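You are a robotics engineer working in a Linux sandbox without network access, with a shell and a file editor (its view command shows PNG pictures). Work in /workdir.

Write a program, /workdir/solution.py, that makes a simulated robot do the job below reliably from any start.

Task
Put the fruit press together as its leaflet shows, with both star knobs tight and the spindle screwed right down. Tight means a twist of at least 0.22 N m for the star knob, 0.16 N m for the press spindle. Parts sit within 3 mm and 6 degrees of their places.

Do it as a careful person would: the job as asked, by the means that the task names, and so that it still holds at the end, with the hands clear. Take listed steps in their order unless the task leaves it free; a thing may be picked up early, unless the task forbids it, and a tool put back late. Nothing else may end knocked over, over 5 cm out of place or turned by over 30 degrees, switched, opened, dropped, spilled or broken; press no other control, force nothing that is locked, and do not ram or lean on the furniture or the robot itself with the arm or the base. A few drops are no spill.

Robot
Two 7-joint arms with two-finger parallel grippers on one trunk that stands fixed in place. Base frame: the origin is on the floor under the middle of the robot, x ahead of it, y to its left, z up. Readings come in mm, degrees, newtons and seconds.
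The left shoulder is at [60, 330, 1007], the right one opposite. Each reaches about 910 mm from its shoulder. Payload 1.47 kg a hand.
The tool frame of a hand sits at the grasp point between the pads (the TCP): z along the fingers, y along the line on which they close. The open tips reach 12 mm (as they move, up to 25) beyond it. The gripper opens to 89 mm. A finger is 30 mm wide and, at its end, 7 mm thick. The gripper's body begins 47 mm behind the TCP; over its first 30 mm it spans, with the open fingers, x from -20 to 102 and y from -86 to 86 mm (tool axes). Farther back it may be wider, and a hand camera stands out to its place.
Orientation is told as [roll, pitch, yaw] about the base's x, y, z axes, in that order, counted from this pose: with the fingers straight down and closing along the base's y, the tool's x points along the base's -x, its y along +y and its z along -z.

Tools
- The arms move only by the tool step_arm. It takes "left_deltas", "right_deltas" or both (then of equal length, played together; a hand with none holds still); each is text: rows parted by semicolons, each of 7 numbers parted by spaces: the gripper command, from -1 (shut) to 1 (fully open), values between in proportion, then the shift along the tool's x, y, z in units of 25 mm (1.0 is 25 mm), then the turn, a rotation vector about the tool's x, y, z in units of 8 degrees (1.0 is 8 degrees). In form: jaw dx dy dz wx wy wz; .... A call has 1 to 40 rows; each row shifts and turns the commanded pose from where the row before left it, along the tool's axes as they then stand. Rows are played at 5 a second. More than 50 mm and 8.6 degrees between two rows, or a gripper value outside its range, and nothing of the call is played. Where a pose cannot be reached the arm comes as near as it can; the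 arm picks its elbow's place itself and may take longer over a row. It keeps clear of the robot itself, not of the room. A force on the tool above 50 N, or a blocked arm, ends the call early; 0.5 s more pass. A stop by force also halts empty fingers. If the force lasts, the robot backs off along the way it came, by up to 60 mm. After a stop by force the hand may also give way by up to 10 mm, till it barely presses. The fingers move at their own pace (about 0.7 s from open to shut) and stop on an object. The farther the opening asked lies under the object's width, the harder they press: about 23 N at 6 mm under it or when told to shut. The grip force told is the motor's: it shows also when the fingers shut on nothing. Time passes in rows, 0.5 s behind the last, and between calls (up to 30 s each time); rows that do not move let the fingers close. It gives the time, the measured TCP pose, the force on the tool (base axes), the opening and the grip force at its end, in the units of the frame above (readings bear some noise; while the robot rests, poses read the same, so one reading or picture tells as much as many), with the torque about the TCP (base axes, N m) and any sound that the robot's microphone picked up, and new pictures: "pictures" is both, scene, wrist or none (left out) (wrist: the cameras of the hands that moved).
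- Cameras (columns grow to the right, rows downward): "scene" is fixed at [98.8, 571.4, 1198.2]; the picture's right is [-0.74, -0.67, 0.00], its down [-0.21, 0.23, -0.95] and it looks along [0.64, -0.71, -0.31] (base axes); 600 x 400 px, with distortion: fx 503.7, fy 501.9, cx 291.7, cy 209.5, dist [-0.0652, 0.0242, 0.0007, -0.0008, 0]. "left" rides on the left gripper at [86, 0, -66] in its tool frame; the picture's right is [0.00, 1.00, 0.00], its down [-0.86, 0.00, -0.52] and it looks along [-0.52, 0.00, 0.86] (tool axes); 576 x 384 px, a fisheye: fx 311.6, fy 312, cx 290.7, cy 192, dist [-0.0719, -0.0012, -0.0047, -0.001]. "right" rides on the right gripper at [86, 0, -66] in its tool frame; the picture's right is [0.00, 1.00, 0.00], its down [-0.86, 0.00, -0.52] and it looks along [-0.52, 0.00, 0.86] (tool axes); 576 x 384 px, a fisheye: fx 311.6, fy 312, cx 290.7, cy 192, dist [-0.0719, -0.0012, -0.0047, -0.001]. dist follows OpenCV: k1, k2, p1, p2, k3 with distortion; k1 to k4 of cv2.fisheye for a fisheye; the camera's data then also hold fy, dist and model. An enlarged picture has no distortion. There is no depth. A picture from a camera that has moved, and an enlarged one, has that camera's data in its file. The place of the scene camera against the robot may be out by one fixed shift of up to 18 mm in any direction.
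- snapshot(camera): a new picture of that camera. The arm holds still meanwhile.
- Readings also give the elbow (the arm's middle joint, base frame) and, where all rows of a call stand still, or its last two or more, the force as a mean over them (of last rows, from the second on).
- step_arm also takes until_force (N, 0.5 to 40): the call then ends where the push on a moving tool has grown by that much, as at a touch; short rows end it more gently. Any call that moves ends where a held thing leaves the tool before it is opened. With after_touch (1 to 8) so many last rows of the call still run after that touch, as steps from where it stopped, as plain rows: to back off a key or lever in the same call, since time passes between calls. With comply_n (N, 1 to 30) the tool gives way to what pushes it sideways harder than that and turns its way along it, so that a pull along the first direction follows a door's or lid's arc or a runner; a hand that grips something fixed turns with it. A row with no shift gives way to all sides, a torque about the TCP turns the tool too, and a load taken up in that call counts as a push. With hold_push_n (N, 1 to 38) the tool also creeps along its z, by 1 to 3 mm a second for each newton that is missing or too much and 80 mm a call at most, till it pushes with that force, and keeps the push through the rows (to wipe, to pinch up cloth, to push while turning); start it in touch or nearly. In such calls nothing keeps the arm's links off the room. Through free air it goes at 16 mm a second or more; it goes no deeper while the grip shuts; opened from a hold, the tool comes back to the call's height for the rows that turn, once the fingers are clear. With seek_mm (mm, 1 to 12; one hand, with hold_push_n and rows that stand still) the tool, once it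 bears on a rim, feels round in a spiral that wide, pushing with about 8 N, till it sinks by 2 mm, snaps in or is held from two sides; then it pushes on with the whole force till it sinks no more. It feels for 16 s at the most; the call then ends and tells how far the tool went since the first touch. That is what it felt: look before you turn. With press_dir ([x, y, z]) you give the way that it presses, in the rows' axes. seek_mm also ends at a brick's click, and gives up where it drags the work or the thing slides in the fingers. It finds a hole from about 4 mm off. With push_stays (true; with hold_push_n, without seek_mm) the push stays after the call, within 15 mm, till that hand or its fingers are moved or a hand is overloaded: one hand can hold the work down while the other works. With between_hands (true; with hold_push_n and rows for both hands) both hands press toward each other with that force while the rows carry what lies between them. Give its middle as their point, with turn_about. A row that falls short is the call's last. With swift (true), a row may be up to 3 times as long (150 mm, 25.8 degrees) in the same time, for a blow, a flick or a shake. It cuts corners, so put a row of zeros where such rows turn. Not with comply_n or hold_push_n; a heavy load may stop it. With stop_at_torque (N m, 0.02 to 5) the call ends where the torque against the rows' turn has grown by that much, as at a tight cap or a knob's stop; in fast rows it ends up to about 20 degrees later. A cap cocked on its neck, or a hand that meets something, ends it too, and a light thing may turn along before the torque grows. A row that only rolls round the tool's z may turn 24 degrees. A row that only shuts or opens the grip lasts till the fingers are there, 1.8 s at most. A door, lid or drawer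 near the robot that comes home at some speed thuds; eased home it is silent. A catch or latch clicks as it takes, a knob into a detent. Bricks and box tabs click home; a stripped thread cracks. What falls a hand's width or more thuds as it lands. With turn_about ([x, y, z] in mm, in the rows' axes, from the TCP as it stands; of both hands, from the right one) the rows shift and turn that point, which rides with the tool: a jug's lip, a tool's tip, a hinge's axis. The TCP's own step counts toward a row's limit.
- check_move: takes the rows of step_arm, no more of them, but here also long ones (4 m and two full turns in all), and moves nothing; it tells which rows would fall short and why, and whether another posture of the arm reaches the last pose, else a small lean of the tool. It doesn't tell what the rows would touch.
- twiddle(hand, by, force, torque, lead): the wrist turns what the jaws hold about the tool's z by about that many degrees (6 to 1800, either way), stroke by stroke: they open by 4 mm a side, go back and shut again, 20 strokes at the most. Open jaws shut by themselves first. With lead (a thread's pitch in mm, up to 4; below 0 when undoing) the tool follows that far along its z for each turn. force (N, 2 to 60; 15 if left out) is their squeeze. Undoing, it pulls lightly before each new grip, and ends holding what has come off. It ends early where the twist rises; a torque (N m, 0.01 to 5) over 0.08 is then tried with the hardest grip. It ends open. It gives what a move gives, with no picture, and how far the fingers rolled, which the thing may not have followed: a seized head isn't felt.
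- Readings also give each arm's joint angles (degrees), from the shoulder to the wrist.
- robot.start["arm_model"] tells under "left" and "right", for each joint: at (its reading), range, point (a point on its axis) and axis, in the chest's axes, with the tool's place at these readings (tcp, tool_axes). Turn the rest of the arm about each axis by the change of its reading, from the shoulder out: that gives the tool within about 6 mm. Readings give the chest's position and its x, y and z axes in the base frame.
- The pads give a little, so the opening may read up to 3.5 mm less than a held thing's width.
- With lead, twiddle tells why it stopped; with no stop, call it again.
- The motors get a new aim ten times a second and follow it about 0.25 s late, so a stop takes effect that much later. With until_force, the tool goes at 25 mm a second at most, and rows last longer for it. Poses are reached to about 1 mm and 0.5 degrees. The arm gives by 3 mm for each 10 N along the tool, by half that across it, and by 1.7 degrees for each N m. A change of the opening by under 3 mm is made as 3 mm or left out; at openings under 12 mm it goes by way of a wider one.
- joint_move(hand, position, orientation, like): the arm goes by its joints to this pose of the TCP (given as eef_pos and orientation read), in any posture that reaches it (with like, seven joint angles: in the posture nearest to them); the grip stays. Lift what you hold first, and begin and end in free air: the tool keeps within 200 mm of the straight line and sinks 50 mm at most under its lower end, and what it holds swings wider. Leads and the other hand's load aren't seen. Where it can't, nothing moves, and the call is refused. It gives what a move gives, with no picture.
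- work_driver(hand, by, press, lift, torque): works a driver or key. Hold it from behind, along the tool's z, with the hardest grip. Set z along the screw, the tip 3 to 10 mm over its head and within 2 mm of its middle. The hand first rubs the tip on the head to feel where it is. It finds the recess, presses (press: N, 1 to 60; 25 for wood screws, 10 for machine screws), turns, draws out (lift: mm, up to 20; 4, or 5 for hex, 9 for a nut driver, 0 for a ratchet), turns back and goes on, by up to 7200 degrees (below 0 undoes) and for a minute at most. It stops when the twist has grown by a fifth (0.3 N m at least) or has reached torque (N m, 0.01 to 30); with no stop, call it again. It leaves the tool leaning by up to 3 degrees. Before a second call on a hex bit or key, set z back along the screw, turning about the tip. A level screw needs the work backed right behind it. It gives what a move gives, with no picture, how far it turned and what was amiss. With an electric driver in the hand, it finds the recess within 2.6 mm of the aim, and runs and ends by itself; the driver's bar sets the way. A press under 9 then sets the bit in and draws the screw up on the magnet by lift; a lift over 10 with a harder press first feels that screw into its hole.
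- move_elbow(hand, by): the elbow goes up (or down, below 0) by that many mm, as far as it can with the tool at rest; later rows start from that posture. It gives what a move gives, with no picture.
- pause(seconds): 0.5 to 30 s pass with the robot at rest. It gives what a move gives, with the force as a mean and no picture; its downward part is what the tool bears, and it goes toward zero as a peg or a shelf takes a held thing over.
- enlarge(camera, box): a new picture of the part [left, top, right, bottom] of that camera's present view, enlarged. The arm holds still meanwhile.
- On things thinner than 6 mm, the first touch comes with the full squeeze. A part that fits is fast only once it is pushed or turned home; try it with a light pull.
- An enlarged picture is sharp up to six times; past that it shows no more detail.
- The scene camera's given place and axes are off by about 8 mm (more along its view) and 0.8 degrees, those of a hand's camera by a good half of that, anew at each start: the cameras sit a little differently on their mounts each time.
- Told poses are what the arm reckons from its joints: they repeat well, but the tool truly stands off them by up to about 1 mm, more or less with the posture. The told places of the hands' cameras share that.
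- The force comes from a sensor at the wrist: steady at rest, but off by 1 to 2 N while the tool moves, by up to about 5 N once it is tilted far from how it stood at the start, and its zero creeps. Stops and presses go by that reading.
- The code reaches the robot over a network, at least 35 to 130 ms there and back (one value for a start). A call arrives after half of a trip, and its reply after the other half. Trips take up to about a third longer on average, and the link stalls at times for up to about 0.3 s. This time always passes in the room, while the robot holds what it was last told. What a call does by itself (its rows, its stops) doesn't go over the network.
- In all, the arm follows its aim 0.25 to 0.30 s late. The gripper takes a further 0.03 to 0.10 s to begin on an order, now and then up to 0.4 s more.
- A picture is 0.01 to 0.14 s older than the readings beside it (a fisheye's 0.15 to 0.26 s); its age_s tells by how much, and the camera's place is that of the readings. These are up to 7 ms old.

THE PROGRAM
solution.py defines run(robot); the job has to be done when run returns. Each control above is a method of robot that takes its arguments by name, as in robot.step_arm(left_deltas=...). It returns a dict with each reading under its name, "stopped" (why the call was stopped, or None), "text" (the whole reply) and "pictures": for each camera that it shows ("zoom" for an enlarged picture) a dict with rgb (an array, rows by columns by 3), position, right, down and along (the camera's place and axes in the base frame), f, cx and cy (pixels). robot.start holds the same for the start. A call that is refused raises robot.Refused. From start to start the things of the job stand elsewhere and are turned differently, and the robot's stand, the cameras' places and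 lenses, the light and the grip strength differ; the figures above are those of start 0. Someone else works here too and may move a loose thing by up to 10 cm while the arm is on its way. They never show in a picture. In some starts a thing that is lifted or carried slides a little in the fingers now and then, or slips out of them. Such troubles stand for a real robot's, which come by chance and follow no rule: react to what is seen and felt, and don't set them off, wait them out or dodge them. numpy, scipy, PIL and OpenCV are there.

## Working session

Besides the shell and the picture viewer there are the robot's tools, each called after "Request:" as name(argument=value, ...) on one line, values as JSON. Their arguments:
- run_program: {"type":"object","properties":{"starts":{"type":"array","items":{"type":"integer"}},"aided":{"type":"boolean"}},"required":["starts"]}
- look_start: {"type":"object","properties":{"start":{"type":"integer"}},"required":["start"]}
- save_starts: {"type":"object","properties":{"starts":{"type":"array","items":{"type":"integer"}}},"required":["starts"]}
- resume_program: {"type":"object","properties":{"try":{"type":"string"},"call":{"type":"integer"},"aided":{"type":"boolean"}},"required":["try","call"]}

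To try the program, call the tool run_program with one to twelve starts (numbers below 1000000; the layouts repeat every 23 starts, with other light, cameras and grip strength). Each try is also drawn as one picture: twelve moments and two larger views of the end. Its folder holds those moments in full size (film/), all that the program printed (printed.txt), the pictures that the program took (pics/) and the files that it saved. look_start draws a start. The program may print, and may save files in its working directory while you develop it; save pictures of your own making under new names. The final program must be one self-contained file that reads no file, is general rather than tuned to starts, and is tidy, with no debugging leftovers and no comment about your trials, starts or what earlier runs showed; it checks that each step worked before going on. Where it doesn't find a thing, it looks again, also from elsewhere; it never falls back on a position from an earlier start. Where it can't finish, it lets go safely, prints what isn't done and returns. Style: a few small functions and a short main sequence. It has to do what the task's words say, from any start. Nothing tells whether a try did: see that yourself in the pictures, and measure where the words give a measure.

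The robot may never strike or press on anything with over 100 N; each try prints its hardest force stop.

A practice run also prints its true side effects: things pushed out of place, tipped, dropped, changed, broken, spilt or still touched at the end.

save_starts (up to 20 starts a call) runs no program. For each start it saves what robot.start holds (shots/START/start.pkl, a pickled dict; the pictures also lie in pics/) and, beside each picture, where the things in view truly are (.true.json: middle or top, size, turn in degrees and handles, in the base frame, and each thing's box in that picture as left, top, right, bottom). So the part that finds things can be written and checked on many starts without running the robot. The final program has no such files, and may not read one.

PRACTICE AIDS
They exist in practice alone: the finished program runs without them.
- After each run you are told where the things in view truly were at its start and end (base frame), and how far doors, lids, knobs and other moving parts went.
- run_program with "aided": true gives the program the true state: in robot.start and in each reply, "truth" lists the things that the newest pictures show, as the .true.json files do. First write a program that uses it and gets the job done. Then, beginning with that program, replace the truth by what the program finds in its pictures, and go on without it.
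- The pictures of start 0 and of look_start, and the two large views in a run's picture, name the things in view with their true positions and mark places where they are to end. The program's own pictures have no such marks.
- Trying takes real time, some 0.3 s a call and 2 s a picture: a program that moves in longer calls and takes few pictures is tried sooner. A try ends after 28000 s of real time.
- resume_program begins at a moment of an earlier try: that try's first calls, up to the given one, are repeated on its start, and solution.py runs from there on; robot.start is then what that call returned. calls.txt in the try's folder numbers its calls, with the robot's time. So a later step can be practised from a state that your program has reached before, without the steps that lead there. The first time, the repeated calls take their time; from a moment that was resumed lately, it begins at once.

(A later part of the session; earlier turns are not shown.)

Request:
run_program(starts=[23,24,25,27,28,29,32,36,38,40,41,62], aided=true)

```text
start 23: the program ran to its end; ended at 1579 s after 878 calls; force stops 0; side effects: none; picture: runs/023_start23/film.png
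truly, at the start (base frame, mm): basket stave middle [634.0, 200.0, 796.0], turned -90.0 degrees; basket stave middle [634.0, 162.0, 796.0], turned -90.0 degrees; basket stave middle [634.0, 124.0, 796.0], turned -90.0 degrees; basket stave middle [634.0, 86.0, 796.0], turned -90.0 degrees; basket stave middle [634.0, 48.0, 796.0], turned -90.0 degrees; basket stave middle [634.0, 10.0, 796.0], turned -90.0 degrees; basket stave middle [706.0, 200.0, 796.0], turned -90.0 degrees; basket stave middle [706.0, 162.0, 796.0], turned -90.0 degrees; basket stave middle [706.0, 124.0, 796.0], turned -90.0 degrees; basket stave middle [706.0, 86.0, 796.0], turned -90.0 degrees; basket stave middle [706.0, 48.0, 796.0], turned -90.0 degrees; basket stave middle [706.0, 10.0, 796.0], turned -90.0 degrees; basket hoop middle [765.0, -576.0, 749.0], turned 96.0 degrees; pressing plate middle [857.0, 110.0, 782.0], turned -90.0 degrees; press crossbeam middle [540.0, -156.0, 754.0], turned 87.0 degrees; spacer sleeve middle [614.0, -167.0, 770.0], turned 116.0 degrees
truly, at the end (base frame, mm): basket stave middle [725.0, -140.0, 817.0], turned 180.0 degrees; basket stave middle [674.0, -230.0, 817.0], turned 120.0 degrees; basket stave middle [694.0, -252.0, 817.0], turned 150.0 degrees; basket stave middle [725.0, -261.0, 817.0], turned 180.0 degrees; basket stave middle [777.0, -230.0, 817.0], turned -120.0 degrees; basket stave middle [755.0, -252.0, 817.0], turned -150.0 degrees; basket stave middle [665.0, -201.0, 817.0], turned 90.0 degrees; basket stave middle [673.0, -170.0, 817.0], turned -120.0 degrees; basket stave middle [695.0, -149.0, 817.0], turned -150.0 degrees; basket stave middle [776.0, -170.0, 817.0], turned -59.0 degrees; basket stave middle [756.0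, -148.0, 817.0], turned -30.0 degrees; basket stave middle [785.0, -200.0, 817.0], turned -90.0 degrees; basket hoop middle [725.0, -200.0, 862.0], turned 136.0 degrees; pressing plate middle [725.0, -202.0, 828.0], turned -103.0 degrees; press crossbeam middle [725.0, -200.0, 914.0], turned 90.0 degrees; spacer sleeve middle [725.0, -318.0, 870.0], turned 121.0 degrees
Trying again, as the star knob was missed

start 24: the program ran to its end; ended at 1208 s after 609 calls; force stops 0; side effects: none; picture: runs/023_start24/film.png
truly, at the start (base frame, mm): basket stave middle [634.0, 300.0, 796.0], turned -90.0 degrees; basket stave middle [634.0, 262.0, 796.0], turned -90.0 degrees; basket stave middle [634.0, 224.0, 796.0], turned -90.0 degrees; basket stave middle [634.0, 186.0, 796.0], turned -90.0 degrees; basket stave middle [634.0, 148.0, 796.0], turned -90.0 degrees; basket stave middle [634.0, 110.0, 796.0], turned -90.0 degrees; basket stave middle [706.0, 300.0, 796.0], turned -90.0 degrees; basket stave middle [706.0, 262.0, 796.0], turned -90.0 degrees; basket stave middle [706.0, 224.0, 796.0], turned -90.0 degrees; basket stave middle [706.0, 186.0, 796.0], turned -90.0 degrees; basket stave middle [706.0, 148.0, 796.0], turned -90.0 degrees; basket stave middle [706.0, 110.0, 796.0], turned -90.0 degrees; basket hoop middle [804.0, -349.0, 749.0], turned 16.0 degrees; pressing plate middle [908.0, 213.0, 782.0], turned -119.0 degrees; press crossbeam middle [562.0, -51.0, 754.0], turned -95.0 degrees; spacer sleeve middle [598.0, 395.0, 770.0], turned 135.0 degrees
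truly, at the end (base frame, mm): basket stave middle [666.0, -100.0, 817.0], turned -90.0 degrees; basket stave middle [673.0, -131.0, 817.0], turned 120.0 degrees; basket stave middle [695.0, -152.0, 817.0], turned 150.0 degrees; basket stave middle [725.0, -161.0, 817.0], turned -180.0 degrees; basket stave middle [777.0, -131.0, 817.0], turned -120.0 degrees; basket stave middle [755.0, -152.0, 817.0], turned -149.0 degrees; basket stave middle [725.0, -41.0, 817.0], turned 0.0 degrees; basket stave middle [695.0, -49.0, 817.0], turned 30.0 degrees; basket stave middle [674.0, -71.0, 817.0], turned -120.0 degrees; basket stave middle [777.0, -70.0, 817.0], turned -60.0 degrees; basket stave middle [755.0, -48.0, 817.0], turned -29.0 degrees; basket stave middle [785.0, -101.0, 817.0], turned -90.0 degrees; basket hoop middle [725.0, -101.0, 862.0], turned 114.0 degrees; pressing plate middle [725.0, -101.0, 828.0], turned -117.0 degrees; press crossbeam middle [725.0, -100.0, 914.0], turned -90.0 degrees; spacer sleeve middle [725.0, 17.0, 870.0], turned 31.0 degrees

start 25: the program ran to its end; ended at 1244 s after 622 calls; force stops 0; side effects: none; picture: runs/023_start25/film.png
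truly, at the start (base frame, mm): basket stave middle [634.0, 300.0, 796.0], turned -90.0 degrees; basket stave middle [634.0, 262.0, 796.0], turned -90.0 degrees; basket stave middle [634.0, 224.0, 796.0], turned -90.0 degrees; basket stave middle [634.0, 186.0, 796.0], turned -90.0 degrees; basket stave middle [634.0, 148.0, 796.0], turned -90.0 degrees; basket stave middle [634.0, 110.0, 796.0], turned -90.0 degrees; basket stave middle [706.0, 300.0, 796.0], turned -90.0 degrees; basket stave middle [706.0, 262.0, 796.0], turned -90.0 degrees; basket stave middle [706.0, 224.0, 796.0], turned -90.0 degrees; basket stave middle [706.0, 186.0, 796.0], turned -90.0 degrees; basket stave middle [706.0, 148.0, 796.0], turned -90.0 degrees; basket stave middle [706.0, 110.0, 796.0], turned -90.0 degrees; basket hoop middle [786.0, -358.0, 749.0], turned 160.0 degrees; pressing plate middle [884.0, 251.0, 782.0], turned -135.0 degrees; press crossbeam middle [545.0, -54.0, 754.0], turned -97.0 degrees; spacer sleeve middle [523.0, 122.0, 770.0], turned 20.0 degrees
truly, at the end (base frame, mm): basket stave middle [665.0, -101.0, 817.0], turned -90.0 degrees; basket stave middle [673.0, -130.0, 817.0], turned 120.0 degrees; basket stave middle [695.0, -152.0, 817.0], turned 150.0 degrees; basket stave middle [725.0, -160.0, 817.0], turned -180.0 degrees; basket stave middle [777.0, -130.0, 817.0], turned -120.0 degrees; basket stave middle [755.0, -151.0, 817.0], turned -150.0 degrees; basket stave middle [725.0, -40.0, 817.0], turned 1.0 degrees; basket stave middle [695.0, -49.0, 817.0], turned 30.0 degrees; basket stave middle [673.0, -70.0, 817.0], turned -120.0 degrees; basket stave middle [777.0, -70.0, 817.0], turned -59.0 degrees; basket stave middle [755.0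, -48.0, 817.0], turned -30.0 degrees; basket stave middle [785.0, -101.0, 817.0], turned -90.0 degrees; basket hoop middle [726.0, -100.0, 862.0], turned -159.0 degrees; pressing plate middle [725.0, -102.0, 828.0], turned -154.0 degrees; press crossbeam middle [725.0, -100.0, 914.0], turned -90.0 degrees; spacer sleeve middle [724.0, -218.0, 870.0], turned 67.0 degrees
Trying again, as the hoop is not where it was

start 27: the program ran to its end; ended at 1260 s after 611 calls; force stops 0; side effects: none; picture: runs/023_start27/film.png
truly, at the start (base frame, mm): basket stave middle [634.0, 350.0, 796.0], turned -90.0 degrees; basket stave middle [634.0, 312.0, 796.0], turned -90.0 degrees; basket stave middle [634.0, 274.0, 796.0], turned -90.0 degrees; basket stave middle [634.0, 236.0, 796.0], turned -90.0 degrees; basket stave middle [634.0, 198.0, 796.0], turned -90.0 degrees; basket stave middle [634.0, 160.0, 796.0], turned -90.0 degrees; basket stave middle [706.0, 350.0, 796.0], turned -90.0 degrees; basket stave middle [706.0, 312.0, 796.0], turned -90.0 degrees; basket stave middle [706.0, 274.0, 796.0], turned -90.0 degrees; basket stave middle [706.0, 236.0, 796.0], turned -90.0 degrees; basket stave middle [706.0, 198.0, 796.0], turned -90.0 degrees; basket stave middle [706.0, 160.0, 796.0], turned -90.0 degrees; basket hoop middle [759.0, -332.0, 749.0], turned 90.0 degrees; pressing plate middle [942.0, 233.0, 782.0], turned 14.0 degrees; press crossbeam middle [569.0, 16.0, 754.0], turned -94.0 degrees; spacer sleeve middle [839.0, 155.0, 770.0], turned 68.0 degrees
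truly, at the end (base frame, mm): basket stave middle [665.0, -50.0, 817.0], turned 90.0 degrees; basket stave middle [695.0, 1.0, 817.0], turned -150.0 degrees; basket stave middle [695.0, -102.0, 817.0], turned 150.0 degrees; basket stave middle [726.0, -110.0, 817.0], turned 180.0 degrees; basket stave middle [777.0, -80.0, 817.0], turned -120.0 degrees; basket stave middle [785.0, -50.0, 817.0], turned -90.0 degrees; basket stave middle [674.0, -20.0, 817.0], turned -120.0 degrees; basket stave middle [725.0, 9.0, 817.0], turned -180.0 degrees; basket stave middle [673.0, -80.0, 817.0], turned 120.0 degrees; basket stave middle [777.0, -20.0, 817.0], turned 120.0 degrees; basket stave middle [755.0, 1.0, 817.0], turned -29.0 degrees; basket stave middle [755.0, -102.0, 817.0], turned -150.0 degrees; basket hoop middle [725.0, -51.0, 862.0], turned 97.0 degrees; pressing plate middle [725.0, -52.0, 828.0], turned 18.0 degrees; press crossbeam middle [725.0, -50.0, 914.0], turned -90.0 degrees; spacer sleeve middle [725.0, -168.0, 870.0], turned 78.0 degrees

start 28: the program ran to its end; ended at 1513 s after 777 calls; force stops 0; side effects: none; picture: runs/023_start28/film.png
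truly, at the start (base frame, mm): basket stave middle [634.0, 200.0, 796.0], turned -90.0 degrees; basket stave middle [634.0, 162.0, 796.0], turned -90.0 degrees; basket stave middle [634.0, 124.0, 796.0], turned -90.0 degrees; basket stave middle [634.0, 86.0, 796.0], turned -90.0 degrees; basket stave middle [634.0, 48.0, 796.0], turned -90.0 degrees; basket stave middle [634.0, 10.0, 796.0], turned -90.0 degrees; basket stave middle [706.0, 200.0, 796.0], turned -90.0 degrees; basket stave middle [706.0, 162.0, 796.0], turned -90.0 degrees; basket stave middle [706.0, 124.0, 796.0], turned -90.0 degrees; basket stave middle [706.0, 86.0, 796.0], turned -90.0 degrees; basket stave middle [706.0, 48.0, 796.0], turned -90.0 degrees; basket stave middle [706.0, 10.0, 796.0], turned -90.0 degrees; basket hoop middle [814.0, -456.0, 749.0], turned 159.0 degrees; pressing plate middle [559.0, 158.0, 782.0], turned 1.0 degrees; press crossbeam middle [562.0, -266.0, 754.0], turned -90.0 degrees; spacer sleeve middle [769.0, -1.0, 770.0], turned 56.0 degrees
truly, at the end (base frame, mm): basket stave middle [725.0, -141.0, 817.0], turned -180.0 degrees; basket stave middle [673.0, -231.0, 817.0], turned 120.0 degrees; basket stave middle [695.0, -252.0, 817.0], turned 150.0 degrees; basket stave middle [725.0, -260.0, 817.0], turned -180.0 degrees; basket stave middle [777.0, -230.0, 817.0], turned -119.0 degrees; basket stave middle [755.0, -252.0, 817.0], turned -149.0 degrees; basket stave middle [666.0, -200.0, 817.0], turned 90.0 degrees; basket stave middle [674.0, -171.0, 817.0], turned -120.0 degrees; basket stave middle [695.0, -149.0, 817.0], turned -150.0 degrees; basket stave middle [777.0, -170.0, 817.0], turned -60.0 degrees; basket stave middle [755.0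, -148.0, 817.0], turned -30.0 degrees; basket stave middle [785.0, -201.0, 817.0], turned -90.0 degrees; basket hoop middle [725.0, -201.0, 862.0], turned -100.0 degrees; pressing plate middle [726.0, -201.0, 828.0], turned -45.0 degrees; press crossbeam middle [725.0, -200.0, 914.0], turned -90.0 degrees; spacer sleeve middle [725.0, -318.0, 870.0], turned 43.0 degrees
Trying again, as the stave slipped out of the fingers
Trying again, as the crossbeam slipped out of the fingers

start 29: the program ran to its end; ended at 70 s after 42 calls; force stops 0; side effects: none; picture: runs/023_start29/film.png
truly, at the start (base frame, mm): basket stave middle [634.0, 300.0, 796.0], turned -90.0 degrees; basket stave middle [634.0, 262.0, 796.0], turned -90.0 degrees; basket stave middle [634.0, 224.0, 796.0], turned -90.0 degrees; basket stave middle [634.0, 186.0, 796.0], turned -90.0 degrees; basket stave middle [634.0, 148.0, 796.0], turned -90.0 degrees; basket stave middle [634.0, 110.0, 796.0], turned -90.0 degrees; basket stave middle [706.0, 300.0, 796.0], turned -90.0 degrees; basket stave middle [706.0, 262.0, 796.0], turned -90.0 degrees; basket stave middle [706.0, 224.0, 796.0], turned -90.0 degrees; basket stave middle [706.0, 186.0, 796.0], turned -90.0 degrees; basket stave middle [706.0, 148.0, 796.0], turned -90.0 degrees; basket stave middle [706.0, 110.0, 796.0], turned -90.0 degrees; basket hoop middle [826.0, -373.0, 749.0], turned 92.0 degrees; pressing plate middle [841.0, 192.0, 782.0], turned 172.0 degrees; press crossbeam middle [580.0, -88.0, 754.0], turned -89.0 degrees; spacer sleeve middle [504.0, -33.0, 770.0], turned 27.0 degrees
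truly, at the end (base frame, mm): basket stave middle [634.0, 300.0, 796.0], turned -90.0 degrees; basket stave middle [634.0, 262.0, 796.0], turned -90.0 degrees; basket stave middle [634.0, 224.0, 796.0], turned -90.0 degrees; basket stave middle [634.0, 186.0, 796.0], turned -90.0 degrees; basket stave middle [634.0, 148.0, 796.0], turned -90.0 degrees; basket stave middle [634.0, 110.0, 796.0], turned -90.0 degrees; basket stave middle [706.0, 300.0, 796.0], turned -90.0 degrees; basket stave middle [706.0, 262.0, 796.0], turned -90.0 degrees; basket stave middle [706.0, 224.0, 796.0], turned -90.0 degrees; basket stave middle [706.0, 186.0, 796.0], turned -90.0 degrees; basket stave middle [706.0, 148.0, 796.0], turned -90.0 degrees; basket stave middle [706.0, 110.0, 796.0], turned -90.0 degrees; basket hoop middle [826.0, -373.0, 749.0], turned 92.0 degrees; pressing plate middle [841.0, 192.0, 782.0], turned 172.0 degrees; press crossbeam middle [580.0, -88.0, 754.0], turned -89.0 degrees; spacer sleeve middle [504.0, -33.0, 770.0], turned 27.0 degrees
Not done: staves, hoop, pressing plate, sleeves, crossbeam, star knobs, spindle; the base is not found.

start 32: the program ran to its end; ended at 1293 s after 636 calls; force stops 0; side effects: none; picture: runs/023_start32/film.png
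truly, at the start (base frame, mm): basket stave middle [634.0, 350.0, 796.0], turned -90.0 degrees; basket stave middle [634.0, 312.0, 796.0], turned -90.0 degrees; basket stave middle [634.0, 274.0, 796.0], turned -90.0 degrees; basket stave middle [634.0, 236.0, 796.0], turned -90.0 degrees; basket stave middle [634.0, 198.0, 796.0], turned -90.0 degrees; basket stave middle [634.0, 160.0, 796.0], turned -90.0 degrees; basket stave middle [706.0, 350.0, 796.0], turned -90.0 degrees; basket stave middle [706.0, 312.0, 796.0], turned -90.0 degrees; basket stave middle [706.0, 274.0, 796.0], turned -90.0 degrees; basket stave middle [706.0, 236.0, 796.0], turned -90.0 degrees; basket stave middle [706.0, 198.0, 796.0], turned -90.0 degrees; basket stave middle [706.0, 160.0, 796.0], turned -90.0 degrees; basket hoop middle [785.0, -322.0, 749.0], turned 180.0 degrees; pressing plate middle [905.0, 213.0, 782.0], turned 15.0 degrees; press crossbeam middle [569.0, -104.0, 754.0], turned 99.0 degrees; spacer sleeve middle [537.0, 412.0, 770.0], turned 108.0 degrees
truly, at the end (base frame, mm): basket stave middle [665.0, -50.0, 817.0], turned 90.0 degrees; basket stave middle [695.0, 2.0, 817.0], turned -150.0 degrees; basket stave middle [696.0, -102.0, 817.0], turned 150.0 degrees; basket stave middle [725.0, -110.0, 817.0], turned -180.0 degrees; basket stave middle [777.0, -80.0, 817.0], turned -121.0 degrees; basket stave middle [785.0, -51.0, 817.0], turned -90.0 degrees; basket stave middle [673.0, -20.0, 817.0], turned -120.0 degrees; basket stave middle [726.0, 10.0, 817.0], turned -180.0 degrees; basket stave middle [673.0, -80.0, 817.0], turned 120.0 degrees; basket stave middle [777.0, -20.0, 817.0], turned 121.0 degrees; basket stave middle [755.0, 1.0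, 817.0], turned -30.0 degrees; basket stave middle [755.0, -103.0, 817.0], turned -150.0 degrees; basket hoop middle [725.0, -50.0, 862.0], turned -176.0 degrees; pressing plate middle [726.0, -51.0, 828.0], turned 19.0 degrees; press crossbeam middle [725.0, -51.0, 914.0], turned 90.0 degrees; spacer sleeve middle [725.0, 67.0, 870.0], turned 134.0 degrees
Trying again, as the star knob is not where it was

start 36: the program ran to its end; ended at 1573 s after 762 calls; force stops 0; side effects: none; picture: runs/023_start36/film.png
truly, at the start (base frame, mm): basket stave middle [634.0, 350.0, 796.0], turned -90.0 degrees; basket stave middle [634.0, 312.0, 796.0], turned -90.0 degrees; basket stave middle [634.0, 274.0, 796.0], turned -90.0 degrees; basket stave middle [634.0, 236.0, 796.0], turned -90.0 degrees; basket stave middle [634.0, 198.0, 796.0], turned -90.0 degrees; basket stave middle [634.0, 160.0, 796.0], turned -90.0 degrees; basket stave middle [706.0, 350.0, 796.0], turned -90.0 degrees; basket stave middle [706.0, 312.0, 796.0], turned -90.0 degrees; basket stave middle [706.0, 274.0, 796.0], turned -90.0 degrees; basket stave middle [706.0, 236.0, 796.0], turned -90.0 degrees; basket stave middle [706.0, 198.0, 796.0], turned -90.0 degrees; basket stave middle [706.0, 160.0, 796.0], turned -90.0 degrees; basket hoop middle [802.0, -375.0, 749.0], turned -8.0 degrees; pressing plate middle [897.0, 260.0, 782.0], turned -172.0 degrees; press crossbeam middle [559.0, 25.0, 754.0], turned -82.0 degrees; spacer sleeve middle [769.0, 377.0, 770.0], turned 151.0 degrees
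truly, at the end (base frame, mm): basket stave middle [665.0, -49.0, 817.0], turned 90.0 degrees; basket stave middle [695.0, 1.0, 817.0], turned -150.0 degrees; basket stave middle [695.0, -102.0, 817.0], turned 150.0 degrees; basket stave middle [726.0, -110.0, 817.0], turned -180.0 degrees; basket stave middle [785.0, -50.0, 817.0], turned -90.0 degrees; basket stave middle [777.0, -80.0, 817.0], turned 60.0 degrees; basket stave middle [673.0, -20.0, 817.0], turned -120.0 degrees; basket stave middle [725.0, 9.0, 817.0], turned -180.0 degrees; basket stave middle [673.0, -80.0, 817.0], turned 121.0 degrees; basket stave middle [777.0, -20.0, 817.0], turned 120.0 degrees; basket stave middle [755.0, 1.0, 817.0], turned -30.0 degrees; basket stave middle [755.0, -102.0, 817.0], turned -150.0 degrees; basket hoop middle [725.0, -49.0, 862.0], turned 90.0 degrees; pressing plate middle [727.0, -50.0, 828.0], turned -172.0 degrees; press crossbeam middle [725.0, -50.0, 914.0], turned -90.0 degrees; spacer sleeve middle [724.0, -168.0, 870.0], turned 154.0 degrees
Trying again, as the stave slipped out of the fingers
Trying again, as the stave is not where it was
Trying again, as the pressing plate slipped out of the fingers

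start 38: the program ran to its end; ended at 1568 s after 914 calls; force stops 0; side effects: none; picture: runs/023_start38/film.png
truly, at the start (base frame, mm): basket stave middle [634.0, 400.0, 796.0], turned -90.0 degrees; basket stave middle [634.0, 362.0, 796.0], turned -90.0 degrees; basket stave middle [634.0, 324.0, 796.0], turned -90.0 degrees; basket stave middle [634.0, 286.0, 796.0], turned -90.0 degrees; basket stave middle [634.0, 248.0, 796.0], turned -90.0 degrees; basket stave middle [634.0, 210.0, 796.0], turned -90.0 degrees; basket stave middle [706.0, 400.0, 796.0], turned -90.0 degrees; basket stave middle [706.0, 362.0, 796.0], turned -90.0 degrees; basket stave middle [706.0, 324.0, 796.0], turned -90.0 degrees; basket stave middle [706.0, 286.0, 796.0], turned -90.0 degrees; basket stave middle [706.0, 248.0, 796.0], turned -90.0 degrees; basket stave middle [706.0, 210.0, 796.0], turned -90.0 degrees; basket hoop middle [799.0, -316.0, 749.0], turned -13.0 degrees; pressing plate middle [806.0, 422.0, 782.0], turned -70.0 degrees; press crossbeam middle [550.0, 0.0, 754.0], turned -90.0 degrees; spacer sleeve middle [507.0, -107.0, 770.0], turned -92.0 degrees
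truly, at the end (base frame, mm): basket stave middle [666.0, 0.0, 817.0], turned 90.0 degrees; basket stave middle [695.0, 51.0, 817.0], turned -150.0 degrees; basket stave middle [673.0, -30.0, 817.0], turned 120.0 degrees; basket stave middle [694.0, -52.0, 817.0], turned -30.0 degrees; basket stave middle [777.0, -30.0, 817.0], turned -120.0 degrees; basket stave middle [785.0, -1.0, 817.0], turned -90.0 degrees; basket stave middle [673.0, 30.0, 817.0], turned -120.0 degrees; basket stave middle [726.0, 60.0, 817.0], turned -180.0 degrees; basket stave middle [777.0, 30.0, 817.0], turned 120.0 degrees; basket stave middle [725.0, -60.0, 817.0], turned -180.0 degrees; basket stave middle [754.0, 51.0, 817.0], turned -30.0 degrees; basket stave middle [755.0, -52.0, 817.0], turned -150.0 degrees; basket hoop middle [725.0, -1.0, 862.0], turned 82.0 degrees; pressing plate middle [726.0, 0.0, 828.0], turned -113.0 degrees; press crossbeam middle [725.0, 0.0, 914.0], turned -90.0 degrees; spacer sleeve middle [725.0, 118.0, 870.0], turned -45.0 degrees
Trying again, as the stave slipped out of the fingers

start 40: the program ran to its end; ended at 1207 s after 572 calls; force stops 0; side effects: none; picture: runs/023_start40/film.png
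truly, at the start (base frame, mm): basket stave middle [634.0, 300.0, 796.0], turned -90.0 degrees; basket stave middle [634.0, 262.0, 796.0], turned -90.0 degrees; basket stave middle [634.0, 224.0, 796.0], turned -90.0 degrees; basket stave middle [634.0, 186.0, 796.0], turned -90.0 degrees; basket stave middle [634.0, 148.0, 796.0], turned -90.0 degrees; basket stave middle [634.0, 110.0, 796.0], turned -90.0 degrees; basket stave middle [706.0, 300.0, 796.0], turned -90.0 degrees; basket stave middle [706.0, 262.0, 796.0], turned -90.0 degrees; basket stave middle [706.0, 224.0, 796.0], turned -90.0 degrees; basket stave middle [706.0, 186.0, 796.0], turned -90.0 degrees; basket stave middle [706.0, 148.0, 796.0], turned -90.0 degrees; basket stave middle [706.0, 110.0, 796.0], turned -90.0 degrees; basket hoop middle [759.0, -360.0, 749.0], turned -89.0 degrees; pressing plate middle [832.0, 193.0, 782.0], turned -119.0 degrees; press crossbeam middle [562.0, -37.0, 754.0], turned -91.0 degrees; spacer sleeve middle [491.0, -13.0, 770.0], turned -81.0 degrees
truly, at the end (base frame, mm): basket stave middle [665.0, -100.0, 817.0], turned -90.0 degrees; basket stave middle [673.0, -130.0, 817.0], turned 120.0 degrees; basket stave middle [696.0, -152.0, 817.0], turned 150.0 degrees; basket stave middle [725.0, -161.0, 817.0], turned 180.0 degrees; basket stave middle [777.0, -130.0, 817.0], turned -120.0 degrees; basket stave middle [755.0, -153.0, 817.0], turned -150.0 degrees; basket stave middle [725.0, -40.0, 817.0], turned 0.0 degrees; basket stave middle [695.0, -49.0, 817.0], turned 30.0 degrees; basket stave middle [673.0, -71.0, 817.0], turned -120.0 degrees; basket stave middle [777.0, -71.0, 817.0], turned -60.0 degrees; basket stave middle [755.0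, -48.0, 817.0], turned -30.0 degrees; basket stave middle [785.0, -101.0, 817.0], turned -90.0 degrees; basket hoop middle [725.0, -100.0, 862.0], turned -83.0 degrees; pressing plate middle [725.0, -101.0, 828.0], turned -167.0 degrees; press crossbeam middle [726.0, -101.0, 914.0], turned -90.0 degrees; spacer sleeve middle [726.0, -218.0, 870.0], turned -15.0 degrees

start 41: the program ran to its end; ended at 1384 s after 655 calls; force stops 0; side effects: none; picture: runs/023_start41/film.png
truly, at the start (base frame, mm): basket stave middle [634.0, 300.0, 796.0], turned -90.0 degrees; basket stave middle [634.0, 262.0, 796.0], turned -90.0 degrees; basket stave middle [634.0, 224.0, 796.0], turned -90.0 degrees; basket stave middle [634.0, 186.0, 796.0], turned -90.0 degrees; basket stave middle [634.0, 148.0, 796.0], turned -90.0 degrees; basket stave middle [634.0, 110.0, 796.0], turned -90.0 degrees; basket stave middle [706.0, 300.0, 796.0], turned -90.0 degrees; basket stave middle [706.0, 262.0, 796.0], turned -90.0 degrees; basket stave middle [706.0, 224.0, 796.0], turned -90.0 degrees; basket stave middle [706.0, 186.0, 796.0], turned -90.0 degrees; basket stave middle [706.0, 148.0, 796.0], turned -90.0 degrees; basket stave middle [706.0, 110.0, 796.0], turned -90.0 degrees; basket hoop middle [840.0, -474.0, 749.0], turned 44.0 degrees; pressing plate middle [870.0, 194.0, 782.0], turned 99.0 degrees; press crossbeam middle [552.0, 20.0, 754.0], turned -93.0 degrees; spacer sleeve middle [555.0, 319.0, 770.0], turned -102.0 degrees
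truly, at the end (base frame, mm): basket stave middle [665.0, -100.0, 817.0], turned -90.0 degrees; basket stave middle [674.0, -130.0, 817.0], turned 120.0 degrees; basket stave middle [695.0, -152.0, 817.0], turned 150.0 degrees; basket stave middle [725.0, -160.0, 817.0], turned 180.0 degrees; basket stave middle [777.0, -131.0, 817.0], turned -120.0 degrees; basket stave middle [755.0, -153.0, 817.0], turned -150.0 degrees; basket stave middle [725.0, -40.0, 817.0], turned 1.0 degrees; basket stave middle [695.0, -49.0, 817.0], turned 30.0 degrees; basket stave middle [673.0, -70.0, 817.0], turned -120.0 degrees; basket stave middle [777.0, -70.0, 817.0], turned -60.0 degrees; basket stave middle [755.0, -48.0, 817.0], turned -30.0 degrees; basket stave middle [785.0, -100.0, 817.0], turned -90.0 degrees; basket hoop middle [725.0, -100.0, 862.0], turned 148.0 degrees; pressing plate middle [725.0, -100.0, 828.0], turned 83.0 degrees; press crossbeam middle [726.0, -101.0, 914.0], turned -90.0 degrees; spacer sleeve middle [725.0, -218.0, 870.0], turned -107.0 degrees
Trying again, as the spindle slipped out of the fingers

start 62: the program ran to its end; ended at 1285 s after 618 calls; force stops 0; side effects: none; picture: runs/023_start62/film.png
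truly, at the start (base frame, mm): basket stave middle [634.0, 400.0, 796.0], turned -90.0 degrees; basket stave middle [634.0, 362.0, 796.0], turned -90.0 degrees; basket stave middle [634.0, 324.0, 796.0], turned -90.0 degrees; basket stave middle [634.0, 286.0, 796.0], turned -90.0 degrees; basket stave middle [634.0, 248.0, 796.0], turned -90.0 degrees; basket stave middle [634.0, 210.0, 796.0], turned -90.0 degrees; basket stave middle [706.0, 400.0, 796.0], turned -90.0 degrees; basket stave middle [706.0, 362.0, 796.0], turned -90.0 degrees; basket stave middle [706.0, 324.0, 796.0], turned -90.0 degrees; basket stave middle [706.0, 286.0, 796.0], turned -90.0 degrees; basket stave middle [706.0, 248.0, 796.0], turned -90.0 degrees; basket stave middle [706.0, 210.0, 796.0], turned -90.0 degrees; basket hoop middle [796.0, -400.0, 749.0], turned -93.0 degrees; pressing plate middle [869.0, 248.0, 782.0], turned 120.0 degrees; press crossbeam middle [555.0, -55.0, 754.0], turned -74.0 degrees; spacer sleeve middle [531.0, 342.0, 770.0], turned -131.0 degrees
truly, at the end (base frame, mm): basket stave middle [665.0, -1.0, 817.0], turned 90.0 degrees; basket stave middle [694.0, 52.0, 817.0], turned -150.0 degrees; basket stave middle [674.0, -30.0, 817.0], turned 120.0 degrees; basket stave middle [695.0, -52.0, 817.0], turned 150.0 degrees; basket stave middle [777.0, -30.0, 817.0], turned -120.0 degrees; basket stave middle [785.0, 0.0, 817.0], turned -90.0 degrees; basket stave middle [673.0, 29.0, 817.0], turned -120.0 degrees; basket stave middle [725.0, 59.0, 817.0], turned -180.0 degrees; basket stave middle [777.0, 30.0, 817.0], turned 120.0 degrees; basket stave middle [725.0, -60.0, 817.0], turned -179.0 degrees; basket stave middle [755.0, 51.0,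 817.0], turned -30.0 degrees; basket stave middle [755.0, -52.0, 817.0], turned -150.0 degrees; basket hoop middle [725.0, 0.0, 862.0], turned 6.0 degrees; pressing plate middle [725.0, 0.0, 828.0], turned 119.0 degrees; press crossbeam middle [725.0, -1.0, 914.0], turned -90.0 degrees; spacer sleeve middle [724.0, 118.0, 870.0], turned 100.0 degrees
Trying again, as the star knob is not where it was
```

```bash
cd /workdir; cat src/5_find.py; cut -c1-200 runs/023_start29/log.txt | head -80; ls runs/023_start29 runs/023_start29/pics
```

```text
# ---------------------------------------------------------------- finding the things

STOCK = {LEAFLET: 1, RACK: 1, HOOP: 1, PLATE: 1, BEAM: 1, SPINDLE: 1, STAND: 1, SLEEVE: 2, KNOB: 2}
SIDES = (-65, 56), (0, 6), (65, 56), (0, 42)
DEVIATIONS = sorted(itertools.product(range(0, 61, 10), range(0, 41, 10), range(-36, 37, 12), (0, -20, 20)), key=norm)


def look_from(bench, arm, tools, point, radius):
    """Yields a picture of all within radius of point, from the first of the tool poses that the arm reaches in the clear."""
    for tool in tools:
        if np.isfinite(arm.strain(tool, -12)) and bench.clearance(arm, tool, 30) > 16:
            with suppress(FellShort):
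                bench.move(arm, tool, 0)
            yield arm.picture(moved(arm.pose @ CAMERA, (0, 0, 400)) if point is None else point, radius)
            return


def look_round(bench, arm, point, radius, distance, sides):
    """Pictures of a place from as near as the arm gets to several sides, each given as a heading away from the arm's and a lean."""
    def tools(aside, lean):
        for back, farther, steeper, swing in DEVIATIONS:
            axes = pointing(bearing(outward) + aside + swing, lean - steeper)
            yield shift(*point - 3 * back * outward - moved(axes @ CAMERA, (0, 0, distance + 3 * farther))) @ axes

    outward = square_to(UP, point - arm.shoulder)
    return [view for side in sides for view in look_from(bench, arm, tools(*side), point, radius)]


def survey(bench, offset=0):
    """Looks over the whole table, and notes its colour as each camera sees it."""
    spots = [(arm, x + offset, np.sign(arm.shoulder[1]) * (y - offset))
             for arm in bench.arms for x, y in ((700, 550), (570, 400), (700, 240), (570, 90))]
    views = [view for arm, x, y in spots for view in
             look_from(bench, arm, (shift(x - back, y, 1080) @ pointing(0, 31) for back in range(0, 200, 8)), None, 1000)]
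    for arm in bench.arms:
        arm.table_tones = np.median([view.table_tones(bench.table) for view in views if view.arm is arm], axis=0)
    return views


def yaw_span(thing, degrees):
    """How far to search a thing's turn about the upright; not at all for a round one."""
    return degrees if thing.shape.period > 15 or not is_upright(thing.pose) else 0


def find(bench, views, shape):
    """The best match for a thing of this shape that stands on the table and is none of the known things, or None."""
    overview, reach = Overview(views, bench.things), 4 + shape.radius / 20
    best, least = None, 0.33
    for rest in [shift(z=4), *RESTS[SPINDLE]] if shape is SPINDLE else [UPRIGHT]:
        for likeness, placing in itertools.islice(overview.candidates(shape.marks_at(rest), TABLE, [bench.table] * 2, 0, 20), 4):
            if likeness > least:
                thing = Thing(shape, placing @ rest)
                match = fit(views, thing, (reach, reach, 0, 0, 0, yaw_span(thing, 36 if shape is KNOB else 9)), bench.things)
                quality = likeness * match.score * min(2 * match.share, 1)
                if match.score > 0.52 and quality > least:
                    best, least = Thing(shape, match.pose), quality
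    return best


def calibrate(bench, base, views, spans):
    """Finds from the base and the fingertips how each camera sits on its hand, and where the base truly stands."""
    frame = shift(*base.middle)
    matches = [(view, match) for view in views for match in [fit([view], base, spans, bench.things)] if match.score > 0.45]
    if any(sum(view.arm is arm for view, _ in matches) < 3 for arm in bench.arms):
        raise Trouble("the base is not seen well enough")
    tips = [(view.arm, moved(inv(view.camera) @ match.pose, TIPS.middle)) for view in views for match in
            [fit([view], Thing(TIPS, view.hand.pose), (0, 9, 9, 0, 0, 0), frame=view.hand.pose)] if match.score > 0.55]
    play = np.diag(np.repeat([0.6, 0.06], 3) ** 2)
    scales = [np.linalg.cholesky(inv(inv(match.weight) + play)).T for _, match in matches]

    def unpack(values):
        mounts = dict(zip(bench.arms, map(nudge, values[:12].reshape(2, 6))))
        return mounts, frame @ shift(*values[12:15]) @ turn("z", values[15]) @ inv(frame) @ base.pose

    def misses(values):
        mounts, pose = unpack(values)
        seen = (view.camera @ inv(view.hand.pose @ CAMERA @ mounts[view.arm]) @ pose @ inv(match.pose) for view, match in matches)
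        steps = [scale @ step_between(frame, move @ frame) for scale, move in zip(scales, seen)]
        asides = [np.cross(moved(inv(CAMERA @ mounts[arm]), TIPS.middle), tip / norm(tip)) / 0.4 for arm, tip in tips]
        return np.r_[np.ravel(steps), np.ravel(asides), values[:12] / np.tile(np.repeat([5, 0.5], 3), 2)]

    mounts, base.pose = unpack(least_squares(misses, np.zeros(16), loss="soft_l1", f_scale=2).x)
    for arm in bench.arms:
        arm.mount = mounts[arm]
    bench.table = base.pose[2, 3]


def take_stock(bench, views):
    """Adds those things to the bench that are still unknown and show in the views; true if none is missing then."""
    for shape, count in STOCK.items():
        for _ in range(count - len(bench.all(shape))):
            thing = find(bench, views, FULL_RACK if shape is RACK else shape)
            if not thing:
                break
            bench.things.append(Thing(shape, thing.pose))
            if shape is RACK:
                bench.things += [Thing(STAVE, thing.pose @ slot) for slot in SLOTS]
            if shape is SPINDLE and is_upright(thing.pose) and not bench.all(STAND):
                under = fit(views, Thing(STAND, raised(thing.pose, -4)), (1, 1, 0, 0, 0, 90), bench.things)
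                bench.things.append(Thing(STAND, under.pose))
    return all(len(bench.all(shape)) == count for shape, count in STOCK.items())


def get_bearings(bench):
    """Finds the base, calibrates the cameras on it, and finds everything else."""
    for arm in bench.arms:
        arm.swing_to(bench.parking(arm))
    views = survey(bench)
    base = find(bench, views, BASE) or find(bench, survey(bench, 50), BASE)
    if not base:
        raise Trouble("the base is not found")
    base.pose = base.pose @ turn("z", 180 * (base.pose[0, 0] < 0))
    bench.things.append(base)
    close_views = [view for arm in bench.arms[::-1] for view in
                   look_round(bench, arm, base.pose[:3, 3] + 50 * UP, 200, 330, ((-50, 38), (0, 10), (50, 38), (0, 45)))]
    calibrate(bench, base, close_views, (14, 14, 14, 1.2, 1.2, 1.5))
    if not take_stock(bench, views):
        take_stock(bench, survey(bench, 50))
    calibrate(bench, base, close_views, (3, 3, 3, 0.6, 0.6, 0.6))
    bench.first_views = views
    bench.first_parts = [Thing(thing.shape, thing.pose) for thing in bench.things if thing.shape in GRIPS]


def guesses(bench, views, shape, area, apart):
    """How a fallen thing may lie in the area, on the table or on other things: (likeness, placing, rest), the best first."""
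    found = []
    for covering, height in ((bench.things, 25), ([thing for thing in bench.things if thing.shape in (shape, LEAFLET)], 190)):
        overview = Overview(views, covering)
        for rest in RESTS[shape]:
            candidates = overview.candidates(shape.marks_at(rest), area, (bench.table, bench.table + height), 45, apart)
            found += itertools.islice(((likeness, placing, rest) for likeness, placing in candidates
                                       if bench.could_rest(Thing(shape, placing @ rest), 14)), 4)
    return sorted(found, key=lambda guess: -guess[0])


def readings(bench, views, shape, point):
    """Yields the ways in which a thing near the point fits the views, each with its score. Level and upright are the likeliest."""
    reach, along = max(45, 0.7 * shape.radius), max(6.5, shape.radius / 7)
    ideas = guesses(bench, views, shape, (point[:2] - reach, point[:2] + reach), 7)
    ideas = [idea for rest in RESTS[shape] for idea in [idea for idea in ideas if idea[2] is rest][:4]]
    ideas += [(likeness, placing @ turn("z", 180), rest) for likeness, placing, rest in ideas if shape is BEAM and not is_upright(rest)]
    for likeness, placing, rest in ideas:
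        frame, swing = shift(*moved(placing @ rest, shape.middle)) @ turn("z", bearing(placing[:, 0])), 500 / shape.radius
        level = Thing(shape, frame @ shift(*-moved(rest, shape.middle)) @ rest)
        for thing, spans, bonus in ((level, (7, along, 9, 0, 0, yaw_span(level, 1.5 * swing)), 0.04),
                                    (Thing(shape, placing @ rest), (4, along, 6, swing, 1.5 * swing, swing), 0)):
            thing.pose = fit(views, thing, spans, bench.things, frame).pose
            match = fit(views, thing, np.divide(spans, 3), bench.things, frame)
            thing.pose = match.pose
            sunk = max(bench.table - thing.points[:, 2].min(), 0)
            if likeness > 0.45 and match.share > 0.4 and bench.could_rest(thing, 6):
                yield match.score + bonus + 0.02 * rest[2, 2] - 0.025 * max(sunk - 1, 0), Thing(shape, raised(thing.pose, sunk))


def examine(bench, shape, point):
    """How well a thing of this shape shows near the point from all sides, and that thing."""
    views = look_round(bench, bench.nearest_arm(point), point, shape.radius + 90, 220 + shape.radius, SIDES)
    return max(readings(bench, views, shape, point), key=lambda reading: reading[0], default=(0, None))


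def search(bench, shape, near):
    """Looks for a thing that has gone astray, first near a point and where the table has changed; true if it is found."""
    gone = [part for part in bench.first_parts if all(norm(part.middle - thing.middle) > 6 for thing in bench.things)]
    for offset in (0, 50):
        views, tried, best = survey(bench, offset), [], (0.64, None)
        for view, earlier in zip(views, [] if offset else bench.first_views):
            view.compare(earlier, gone, bench.table)
        for area in np.clip([near[:2] - 190, near[:2] + 190], *TABLE), TABLE:
            limit = len(tried) + 3
            for likeness, placing, rest in guesses(bench, views, shape, area, 20) if not best[1] else []:
                point = moved(placing @ rest, shape.middle)
                if likeness > 0.5 and best[0] < 0.7 and len(tried) < limit and all(norm(point[:2] - other[:2]) > 35 for other in tried):
                    tried.append(point)
                    best = max(best, examine(bench, shape, point), key=lambda finding: finding[0])
        if thing := best[1]:
            thing.astray = True
            bench.things.append(thing)
            return True
    return False
[1]     r t3 1  [619.9 -540.4 1080.0] [-0.1 24.8 -179.9] F [0.0 -0.4 0.1] T [0.05 0.01 0.03] w 88.8 j [-26 6 2 100 12 52 -29]
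[2]     l t7 1  [620.0 539.7 1080.3] [0.2 25.1 -179.8] F [0.1 -0.7 0.4] T [0.08 0.03 0.03] w 88.8 j [-20 6 -4 100 13 52 -30]
[3]     r t8 4  [700.2 -549.8 1079.6] [-0.2 31.1 179.7] F [0.5 -0.4 -0.2] T [0.03 0.06 0.02] w 0.0 j [-25 18 3 87 14 47 -29]
[5]     r t10 6  [569.3 -400.2 1079.2] [0.5 31.1 -179.6] F [-0.1 -0.2 -0.5] T [0.02 -0.05 0.01] w 0.0 j [-18 -15 8 126 11 38 -16]
[7]     r t12 7  [700.8 -240.1 1080.6] [-0.3 31.0 179.9] F [0.9 -0.4 -0.2] T [0.05 0.09 0.03] w 0.0 j [-9 11 20 97 -13 42 17]
[9]     r t14 6  [570.4 -90.0 1080.8] [0.3 31.0 -179.8] F [0.5 -0.6 0.4] T [0.07 0.08 0.04] w 0.0 j [1 -4 28 112 -19 45 40]
[11]     r t18 13  [618.5 -540.5 1077.6] [-0.2 24.9 179.8] F [0.5 -0.4 -0.2] T [0.05 0.06 0.03] w 0.0 j [-16 6 -8 100 14 52 -30]
[12]     r t18 1  [620.5 -539.9 1080.3] [-0.1 24.9 179.9] F [0.4 -0.7 -0.1] T [0.07 0.04 0.03] w 0.0 j [-27 6 4 100 12 52 -29]
[13]     l t20 4  [699.9 549.7 1079.3] [-0.1 30.8 -180.0] F [0.2 -0.5 -0.4] T [0.07 0.00 0.04] w 0.0 j [-20 18 -3 87 16 48 -30]
[15]     l t22 6  [569.2 400.9 1079.2] [-0.2 31.0 179.9] F [0.0 -0.7 0.2] T [0.10 0.03 0.06] w 0.0 j [-12 -15 3 126 9 38 -15]
[17]     l t24 7  [700.3 239.5 1080.8] [-0.1 31.0 179.8] F [-0.2 -0.5 0.1] T [0.07 -0.02 0.04] w 0.0 j [-4 11 15 97 -12 42 16]
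[19]     l t27 6  [570.8 90.7 1080.4] [-0.1 31.0 179.8] F [-0.3 -0.6 0.1] T [0.08 -0.02 0.05] w 0.0 j [6 -4 22 113 -19 45 40]
[20]   fit base pics 4 8 at [727.4 -104.3 740.0] step [0.3 5.7 -0.0 0.0 0.0 1.5] of [15 15 0 0 0 9] score 0.49 share 1.00 5.6s
[20]   fit base pics 4 8 at [728.7 -105.5 740.0] step [-5.8 -12.2 0.0 0.0 0.0 -2.0] of [15 15 0 0 0 9] score 0.50 share 1.00 4.8s
[20]   fit base pics 4 8 at [726.8 -97.1 740.0] step [15.5 2.6 0.0 0.0 0.0 -9.2] of [15 15 0 0 0 9] score 0.42 share 1.00 4.4s
[21]     l t37 13  [618.3 539.2 1079.5] [0.0 24.9 -179.7] F [0.1 -0.3 -0.2] T [0.04 -0.01 0.02] w 0.0 j [-12 5 -13 100 14 52 -30]
[22]     l t38 1  [619.7 539.8 1080.7] [0.0 24.9 -179.7] F [-0.2 -0.6 0.3] T [0.08 -0.02 0.03] w 0.0 j [-25 6 2 100 12 52 -29]
[23]     r t40 5  [749.5 -500.1 1079.4] [-0.1 31.1 179.9] F [0.5 -0.1 0.0] T [0.01 0.06 0.01] w 0.0 j [-20 25 6 78 8 48 -19]
[25]     r t42 6  [619.4 -350.4 1080.6] [0.0 31.1 -179.9] F [0.2 -0.3 0.5] T [0.04 0.07 0.02] w 0.0 j [-12 -6 10 117 4 38 -5]
[27]     r t44 7  [749.5 -190.0 1078.7] [0.0 31.0 -180.0] F [0.1 -0.7 -0.3] T [0.09 -0.02 0.06] w 0.0 j [2 24 15 80 -17 48 22]
[29]     r t46 6  [619.6 -39.7 1079.9] [0.0 31.0 -179.9] F [0.5 -0.6 0.1] T [0.07 0.07 0.05] w 0.0 j [16 10 18 96 -26 49 45]
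[31]     r t49 14  [619.6 -541.3 1080.7] [0.1 25.0 180.0] F [0.3 -0.3 -0.1] T [0.03 0.03 0.02] w 0.0 j [-13 6 -11 100 14 52 -30]
[32]     r t50 1  [619.7 -540.9 1079.9] [0.2 25.0 180.0] F [0.4 -0.4 0.1] T [0.04 0.06 0.02] w 0.0 j [-27 6 4 100 12 52 -29]
[33]     l t52 5  [749.6 500.4 1079.5] [0.1 31.1 179.8] F [-0.1 -0.5 0.2] T [0.06 0.00 0.04] w 0.0 j [-22 25 7 78 7 48 -19]
[35]     l t55 6  [620.2 349.1 1080.2] [0.1 31.1 179.7] F [-0.4 -0.5 -0.1] T [0.07 -0.05 0.05] w 0.0 j [-14 -6 11 117 5 38 -6]
[37]     l t57 7  [750.7 190.4 1078.6] [-0.4 30.7 -179.8] F [0.1 -0.7 0.2] T [0.09 0.04 0.05] w 0.0 j [1 24 16 79 -19 49 23]
[39]     l t59 6  [619.7 40.7 1080.4] [0.3 31.3 180.0] F [-0.1 -0.5 -0.1] T [0.07 -0.01 0.04] w 0.0 j [14 10 20 97 -26 49 45]
[40]   fit base pics 24 8 at [730.2 -102.8 740.0] step [-7.6 -5.8 0.0 0.0 0.0 0.0] of [15 15 0 0 0 9] score 0.44 share 1.00 4.2s
[40]   fit base pics 24 8 at [730.0 -102.5 740.0] step [7.4 -7.0 0.0 0.0 0.0 4.5] of [15 15 0 0 0 9] score 0.44 share 1.00 4.9s
[40] SAY Not done: staves, hoop, pressing plate, sleeves, crossbeam, star knobs, spindle; the base is not found.
[41]     l t69 14  [620.4 540.5 1080.6] [0.3 25.0 179.9] F [-0.1 -0.4 0.0] T [0.06 -0.01 0.03] w 0.0 j [-15 6 -10 100 14 52 -31]
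[42]     l t70 1  [620.3 540.2 1080.5] [0.2 25.0 179.9] F [-0.3 -0.4 0.0] T [0.06 -0.04 0.03] w 0.0 j [-26 6 2 100 12 52 -30]
[42] END real 191 rss 380 cpu 15
runs/023_start29:
calls.txt
film
film.png
fits.pkl
log.txt
pics
printed.txt
solution.py
state_42.pkl

runs/023_start29/pics:
000_left.json
000_left.png
000_right.json
000_right.png
000_scene.json
000_scene.png
005_zoom.json
005_zoom.png
007_zoom.json
007_zoom.png
010_zoom.json
010_zoom.png
012_zoom.json
012_zoom.png
017_zoom.json
017_zoom.png
019_zoom.json
019_zoom.png
022_zoom.json
022_zoom.png
024_zoom.json
024_zoom.png
029_zoom.json
029_zoom.png
031_zoom.json
031_zoom.png
034_zoom.json
034_zoom.png
036_zoom.json
036_zoom.png
041_zoom.json
041_zoom.png
044_zoom.json
044_zoom.png
046_zoom.json
046_zoom.png
048_zoom.json
048_zoom.png
```

```bash
cd /workdir; export OMP_NUM_THREADS=1 OPENBLAS_NUM_THREADS=1; for r in runs/02[0-3]_* runs/01[6-9]_*; do echo -n "$(basename $r): "; grep -a "fit base pics 4 8" $r/log.txt | sed 's/.*score \([0-9.]*\).*/\1/' | tr '\n' ' '; echo; done; cat t47.py; cat rv.py; python t47.py 023_start29:20
```

```text
020_start1: 
020_start12: 
020_start15: 0.89 0.90 
020_start17: 0.75 0.41 0.40 
020_start2: 
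020_start3: 0.73 0.41 0.41 0.41 
020_start4: 0.67 
020_start5: 0.77 0.78 0.78 
020_start7: 0.64 
021_start31: 0.75 0.75 0.75 
021_start33: 0.69 0.68 
021_start34: 0.85 0.43 0.42 
021_start37: 
021_start39: 0.48 0.52 0.45 
021_start42: 0.70 0.72 
022_start49: 0.76 0.76 0.41 0.42 
022_start53: 0.54 0.54 0.40 
022_start54: 0.57 
022_start56: 0.68 0.40 
022_start58: 0.57 0.52 
022_start60: 0.78 
023_start23: 0.72 
023_start24: 0.60 0.66 
023_start25: 0.74 0.75 
023_start27: 0.61 0.64 
023_start28: 0.81 0.80 
023_start29: 0.49 0.50 0.42 
023_start32: 0.69 0.72 0.72 
023_start36: 0.73 0.72 
023_start38: 0.55 
023_start40: 
023_start41: 0.55 0.56 0.56 
023_start62: 0.62 0.63 
016_start0: 0.65 0.64 0.63 0.64 
016_start1: 0.70 0.71 0.72 0.52 
016_start10: 0.61 0.64 0.64 0.50 
016_start13: 0.58 0.59 0.59 0.53 
016_start2: 0.56 0.59 0.57 0.57 
016_start3: 0.70 0.69 0.71 0.53 
016_start4: 0.60 0.56 0.55 0.58 
016_start5: 0.77 0.77 0.77 0.52 
016_start6: 0.59 0.52 
016_start7: 0.64 0.64 0.64 0.46 
016_start8: 0.58 0.49 0.52 
016_start9: 0.63 0.63 0.63 0.54 
017_start0: 0.65 
017_start10: 0.59 0.64 
017_start11: 0.68 0.67 
017_start2: 0.56 
017_start3: 0.70 
017_start5: 0.76 0.76 
017_start6: 0.60 0.51 
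017_start7: 0.63 
017_start8: 0.58 0.48 
017_start9: 0.66 
018_start10: 0.60 0.55 
018_start11: 0.73 0.72 0.73 
018_start12: 0.82 0.83 0.51 
018_start13: 0.59 0.61 
018_start14: 0.74 
018_start15: 0.83 0.84 
018_start16: 0.67 0.67 0.67 0.46 
018_start2: 0.55 
018_start5: 0.77 0.78 0.78 
018_start7: 0.65 
018_start8: 0.60 0.60 0.60 
018_start9: 0.58 0.66 0.67 
019_start0: 0.75 0.40 
019_start1: 
019_start17: 0.82 0.44 0.42 0.42 
019_start3: 0.76 0.77 
019_start4: 0.63 
019_start6: 
019_start8: 0.51 0.50 
019_start9: 0.71 0.70 0.69 
from rv import *
import sys
ims=[]
for arg in sys.argv[1:]:
    run,calls=arg.split(':'); calls=list(map(int,calls.split(','))); run='runs/'+run
    for f in fits(run):
        if len(f['views'])==1 and f['views'][0][0] in calls:
            v=view_of(run,f['views'][0]); im=cv2.resize(draw(v,[Thing(SHAPES[f['shape']],f['after'])],things_of(f['others'])),(400,400),interpolation=cv2.INTER_AREA)
            cv2.putText(im,'%d %s %.2f'%(v.call,f['shape'],f['score']),(4,16),0,.55,(255,0,255),1); ims.append(im)
grid_show('f',ims,4)
"""replay views of a run"""
from ba import *
import json,glob
SHAPES={s.name:s for s in list(globals().values()) if isinstance(s,Shape) and s is not FULL_RACK}
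def things_of(d):
    out=[]
    for n,p,f in d: t=Thing(SHAPES[n],p); t.fitted=f; out.append(t)
    return out
@lru_cache(None)
def picmap(run):
    calls=[int(l.split()[0]) for l in open(run+'/calls.txt') if 'enlarge' in l]
    files=sorted(glob.glob(run+'/pics/*_zoom.png'),key=lambda f:int(f.split('/')[-1].split('_')[0]))
    if '/018_' in run:
        for l in open(run+'/log.txt'):
            if '] REFUSED' in l: k=int(l[1:l.index(']')]); calls=[c+(c>=k) for c in calls]
    return dict(zip(calls[::-1],files[::-1]))
def view_of(run,rec,mount=None):
    call,side,tool,width,m=rec; p=dev.load(picmap(run)[call]); a=FA(); a.side=side; a.pose=tool; a.width=width; a.mount=m if mount is None else mount
    v=View(p,a); v.call=call; return v
def fits(run): return pickle.load(open(run+'/fits.pkl','rb'))
def survey_of(run):
    W=pickle.load(open(run+'/world.pkl','rb')); F=fits(run)
    return W,[view_of(run,r,W['arms'][r[1]]['mount']) for r in F[0]['views']]
class R: pass
def bench_of(W,things=True):
    r=R(); r.start=pickle.load(open('shots/0/start.pkl','rb')); b=Bench(r); b.table=W['table']
    if things: b.things=things_of(W['things'])
    return b
def show_fits(run,calls,name='f',size=400,cols=4):
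    ims=[]
    for f in fits(run):
        if len(f['views'])==1 and f['views'][0][0] in calls:
            v=view_of(run,f['views'][0]); im=cv2.resize(draw(v,[Thing(SHAPES[f['shape']],f['after'])],things_of(f['others'])),(size,size),interpolation=cv2.INTER_AREA)
            cv2.putText(im,'%d %s %.2f'%(v.call,f['shape'],f['score']),(4,16),0,.55,(255,255,0),1); ims.append(im)
    grid_show(name,ims,cols)
def grid_show(name,ims,cols=4):
    cols=min(cols,len(ims)); ims=ims+[np.zeros_like(ims[0])]*(-len(ims)%cols)
    dev.show(name,np.vstack([np.hstack(ims[i:i+cols]) for i in range(0,len(ims),cols)]))Traceback (most recent call last):
  File "/workdir/t47.py", line 10, in <module>
    grid_show('f',ims,4)
    ~~~~~~~~~^^^^^^^^^^^
  File "/workdir/rv.py", line 37, in grid_show
    cols=min(cols,len(ims)); ims=ims+[np.zeros_like(ims[0])]*(-len(ims)%cols)
                                                    ~~~^^^
IndexError: list index out of range
```

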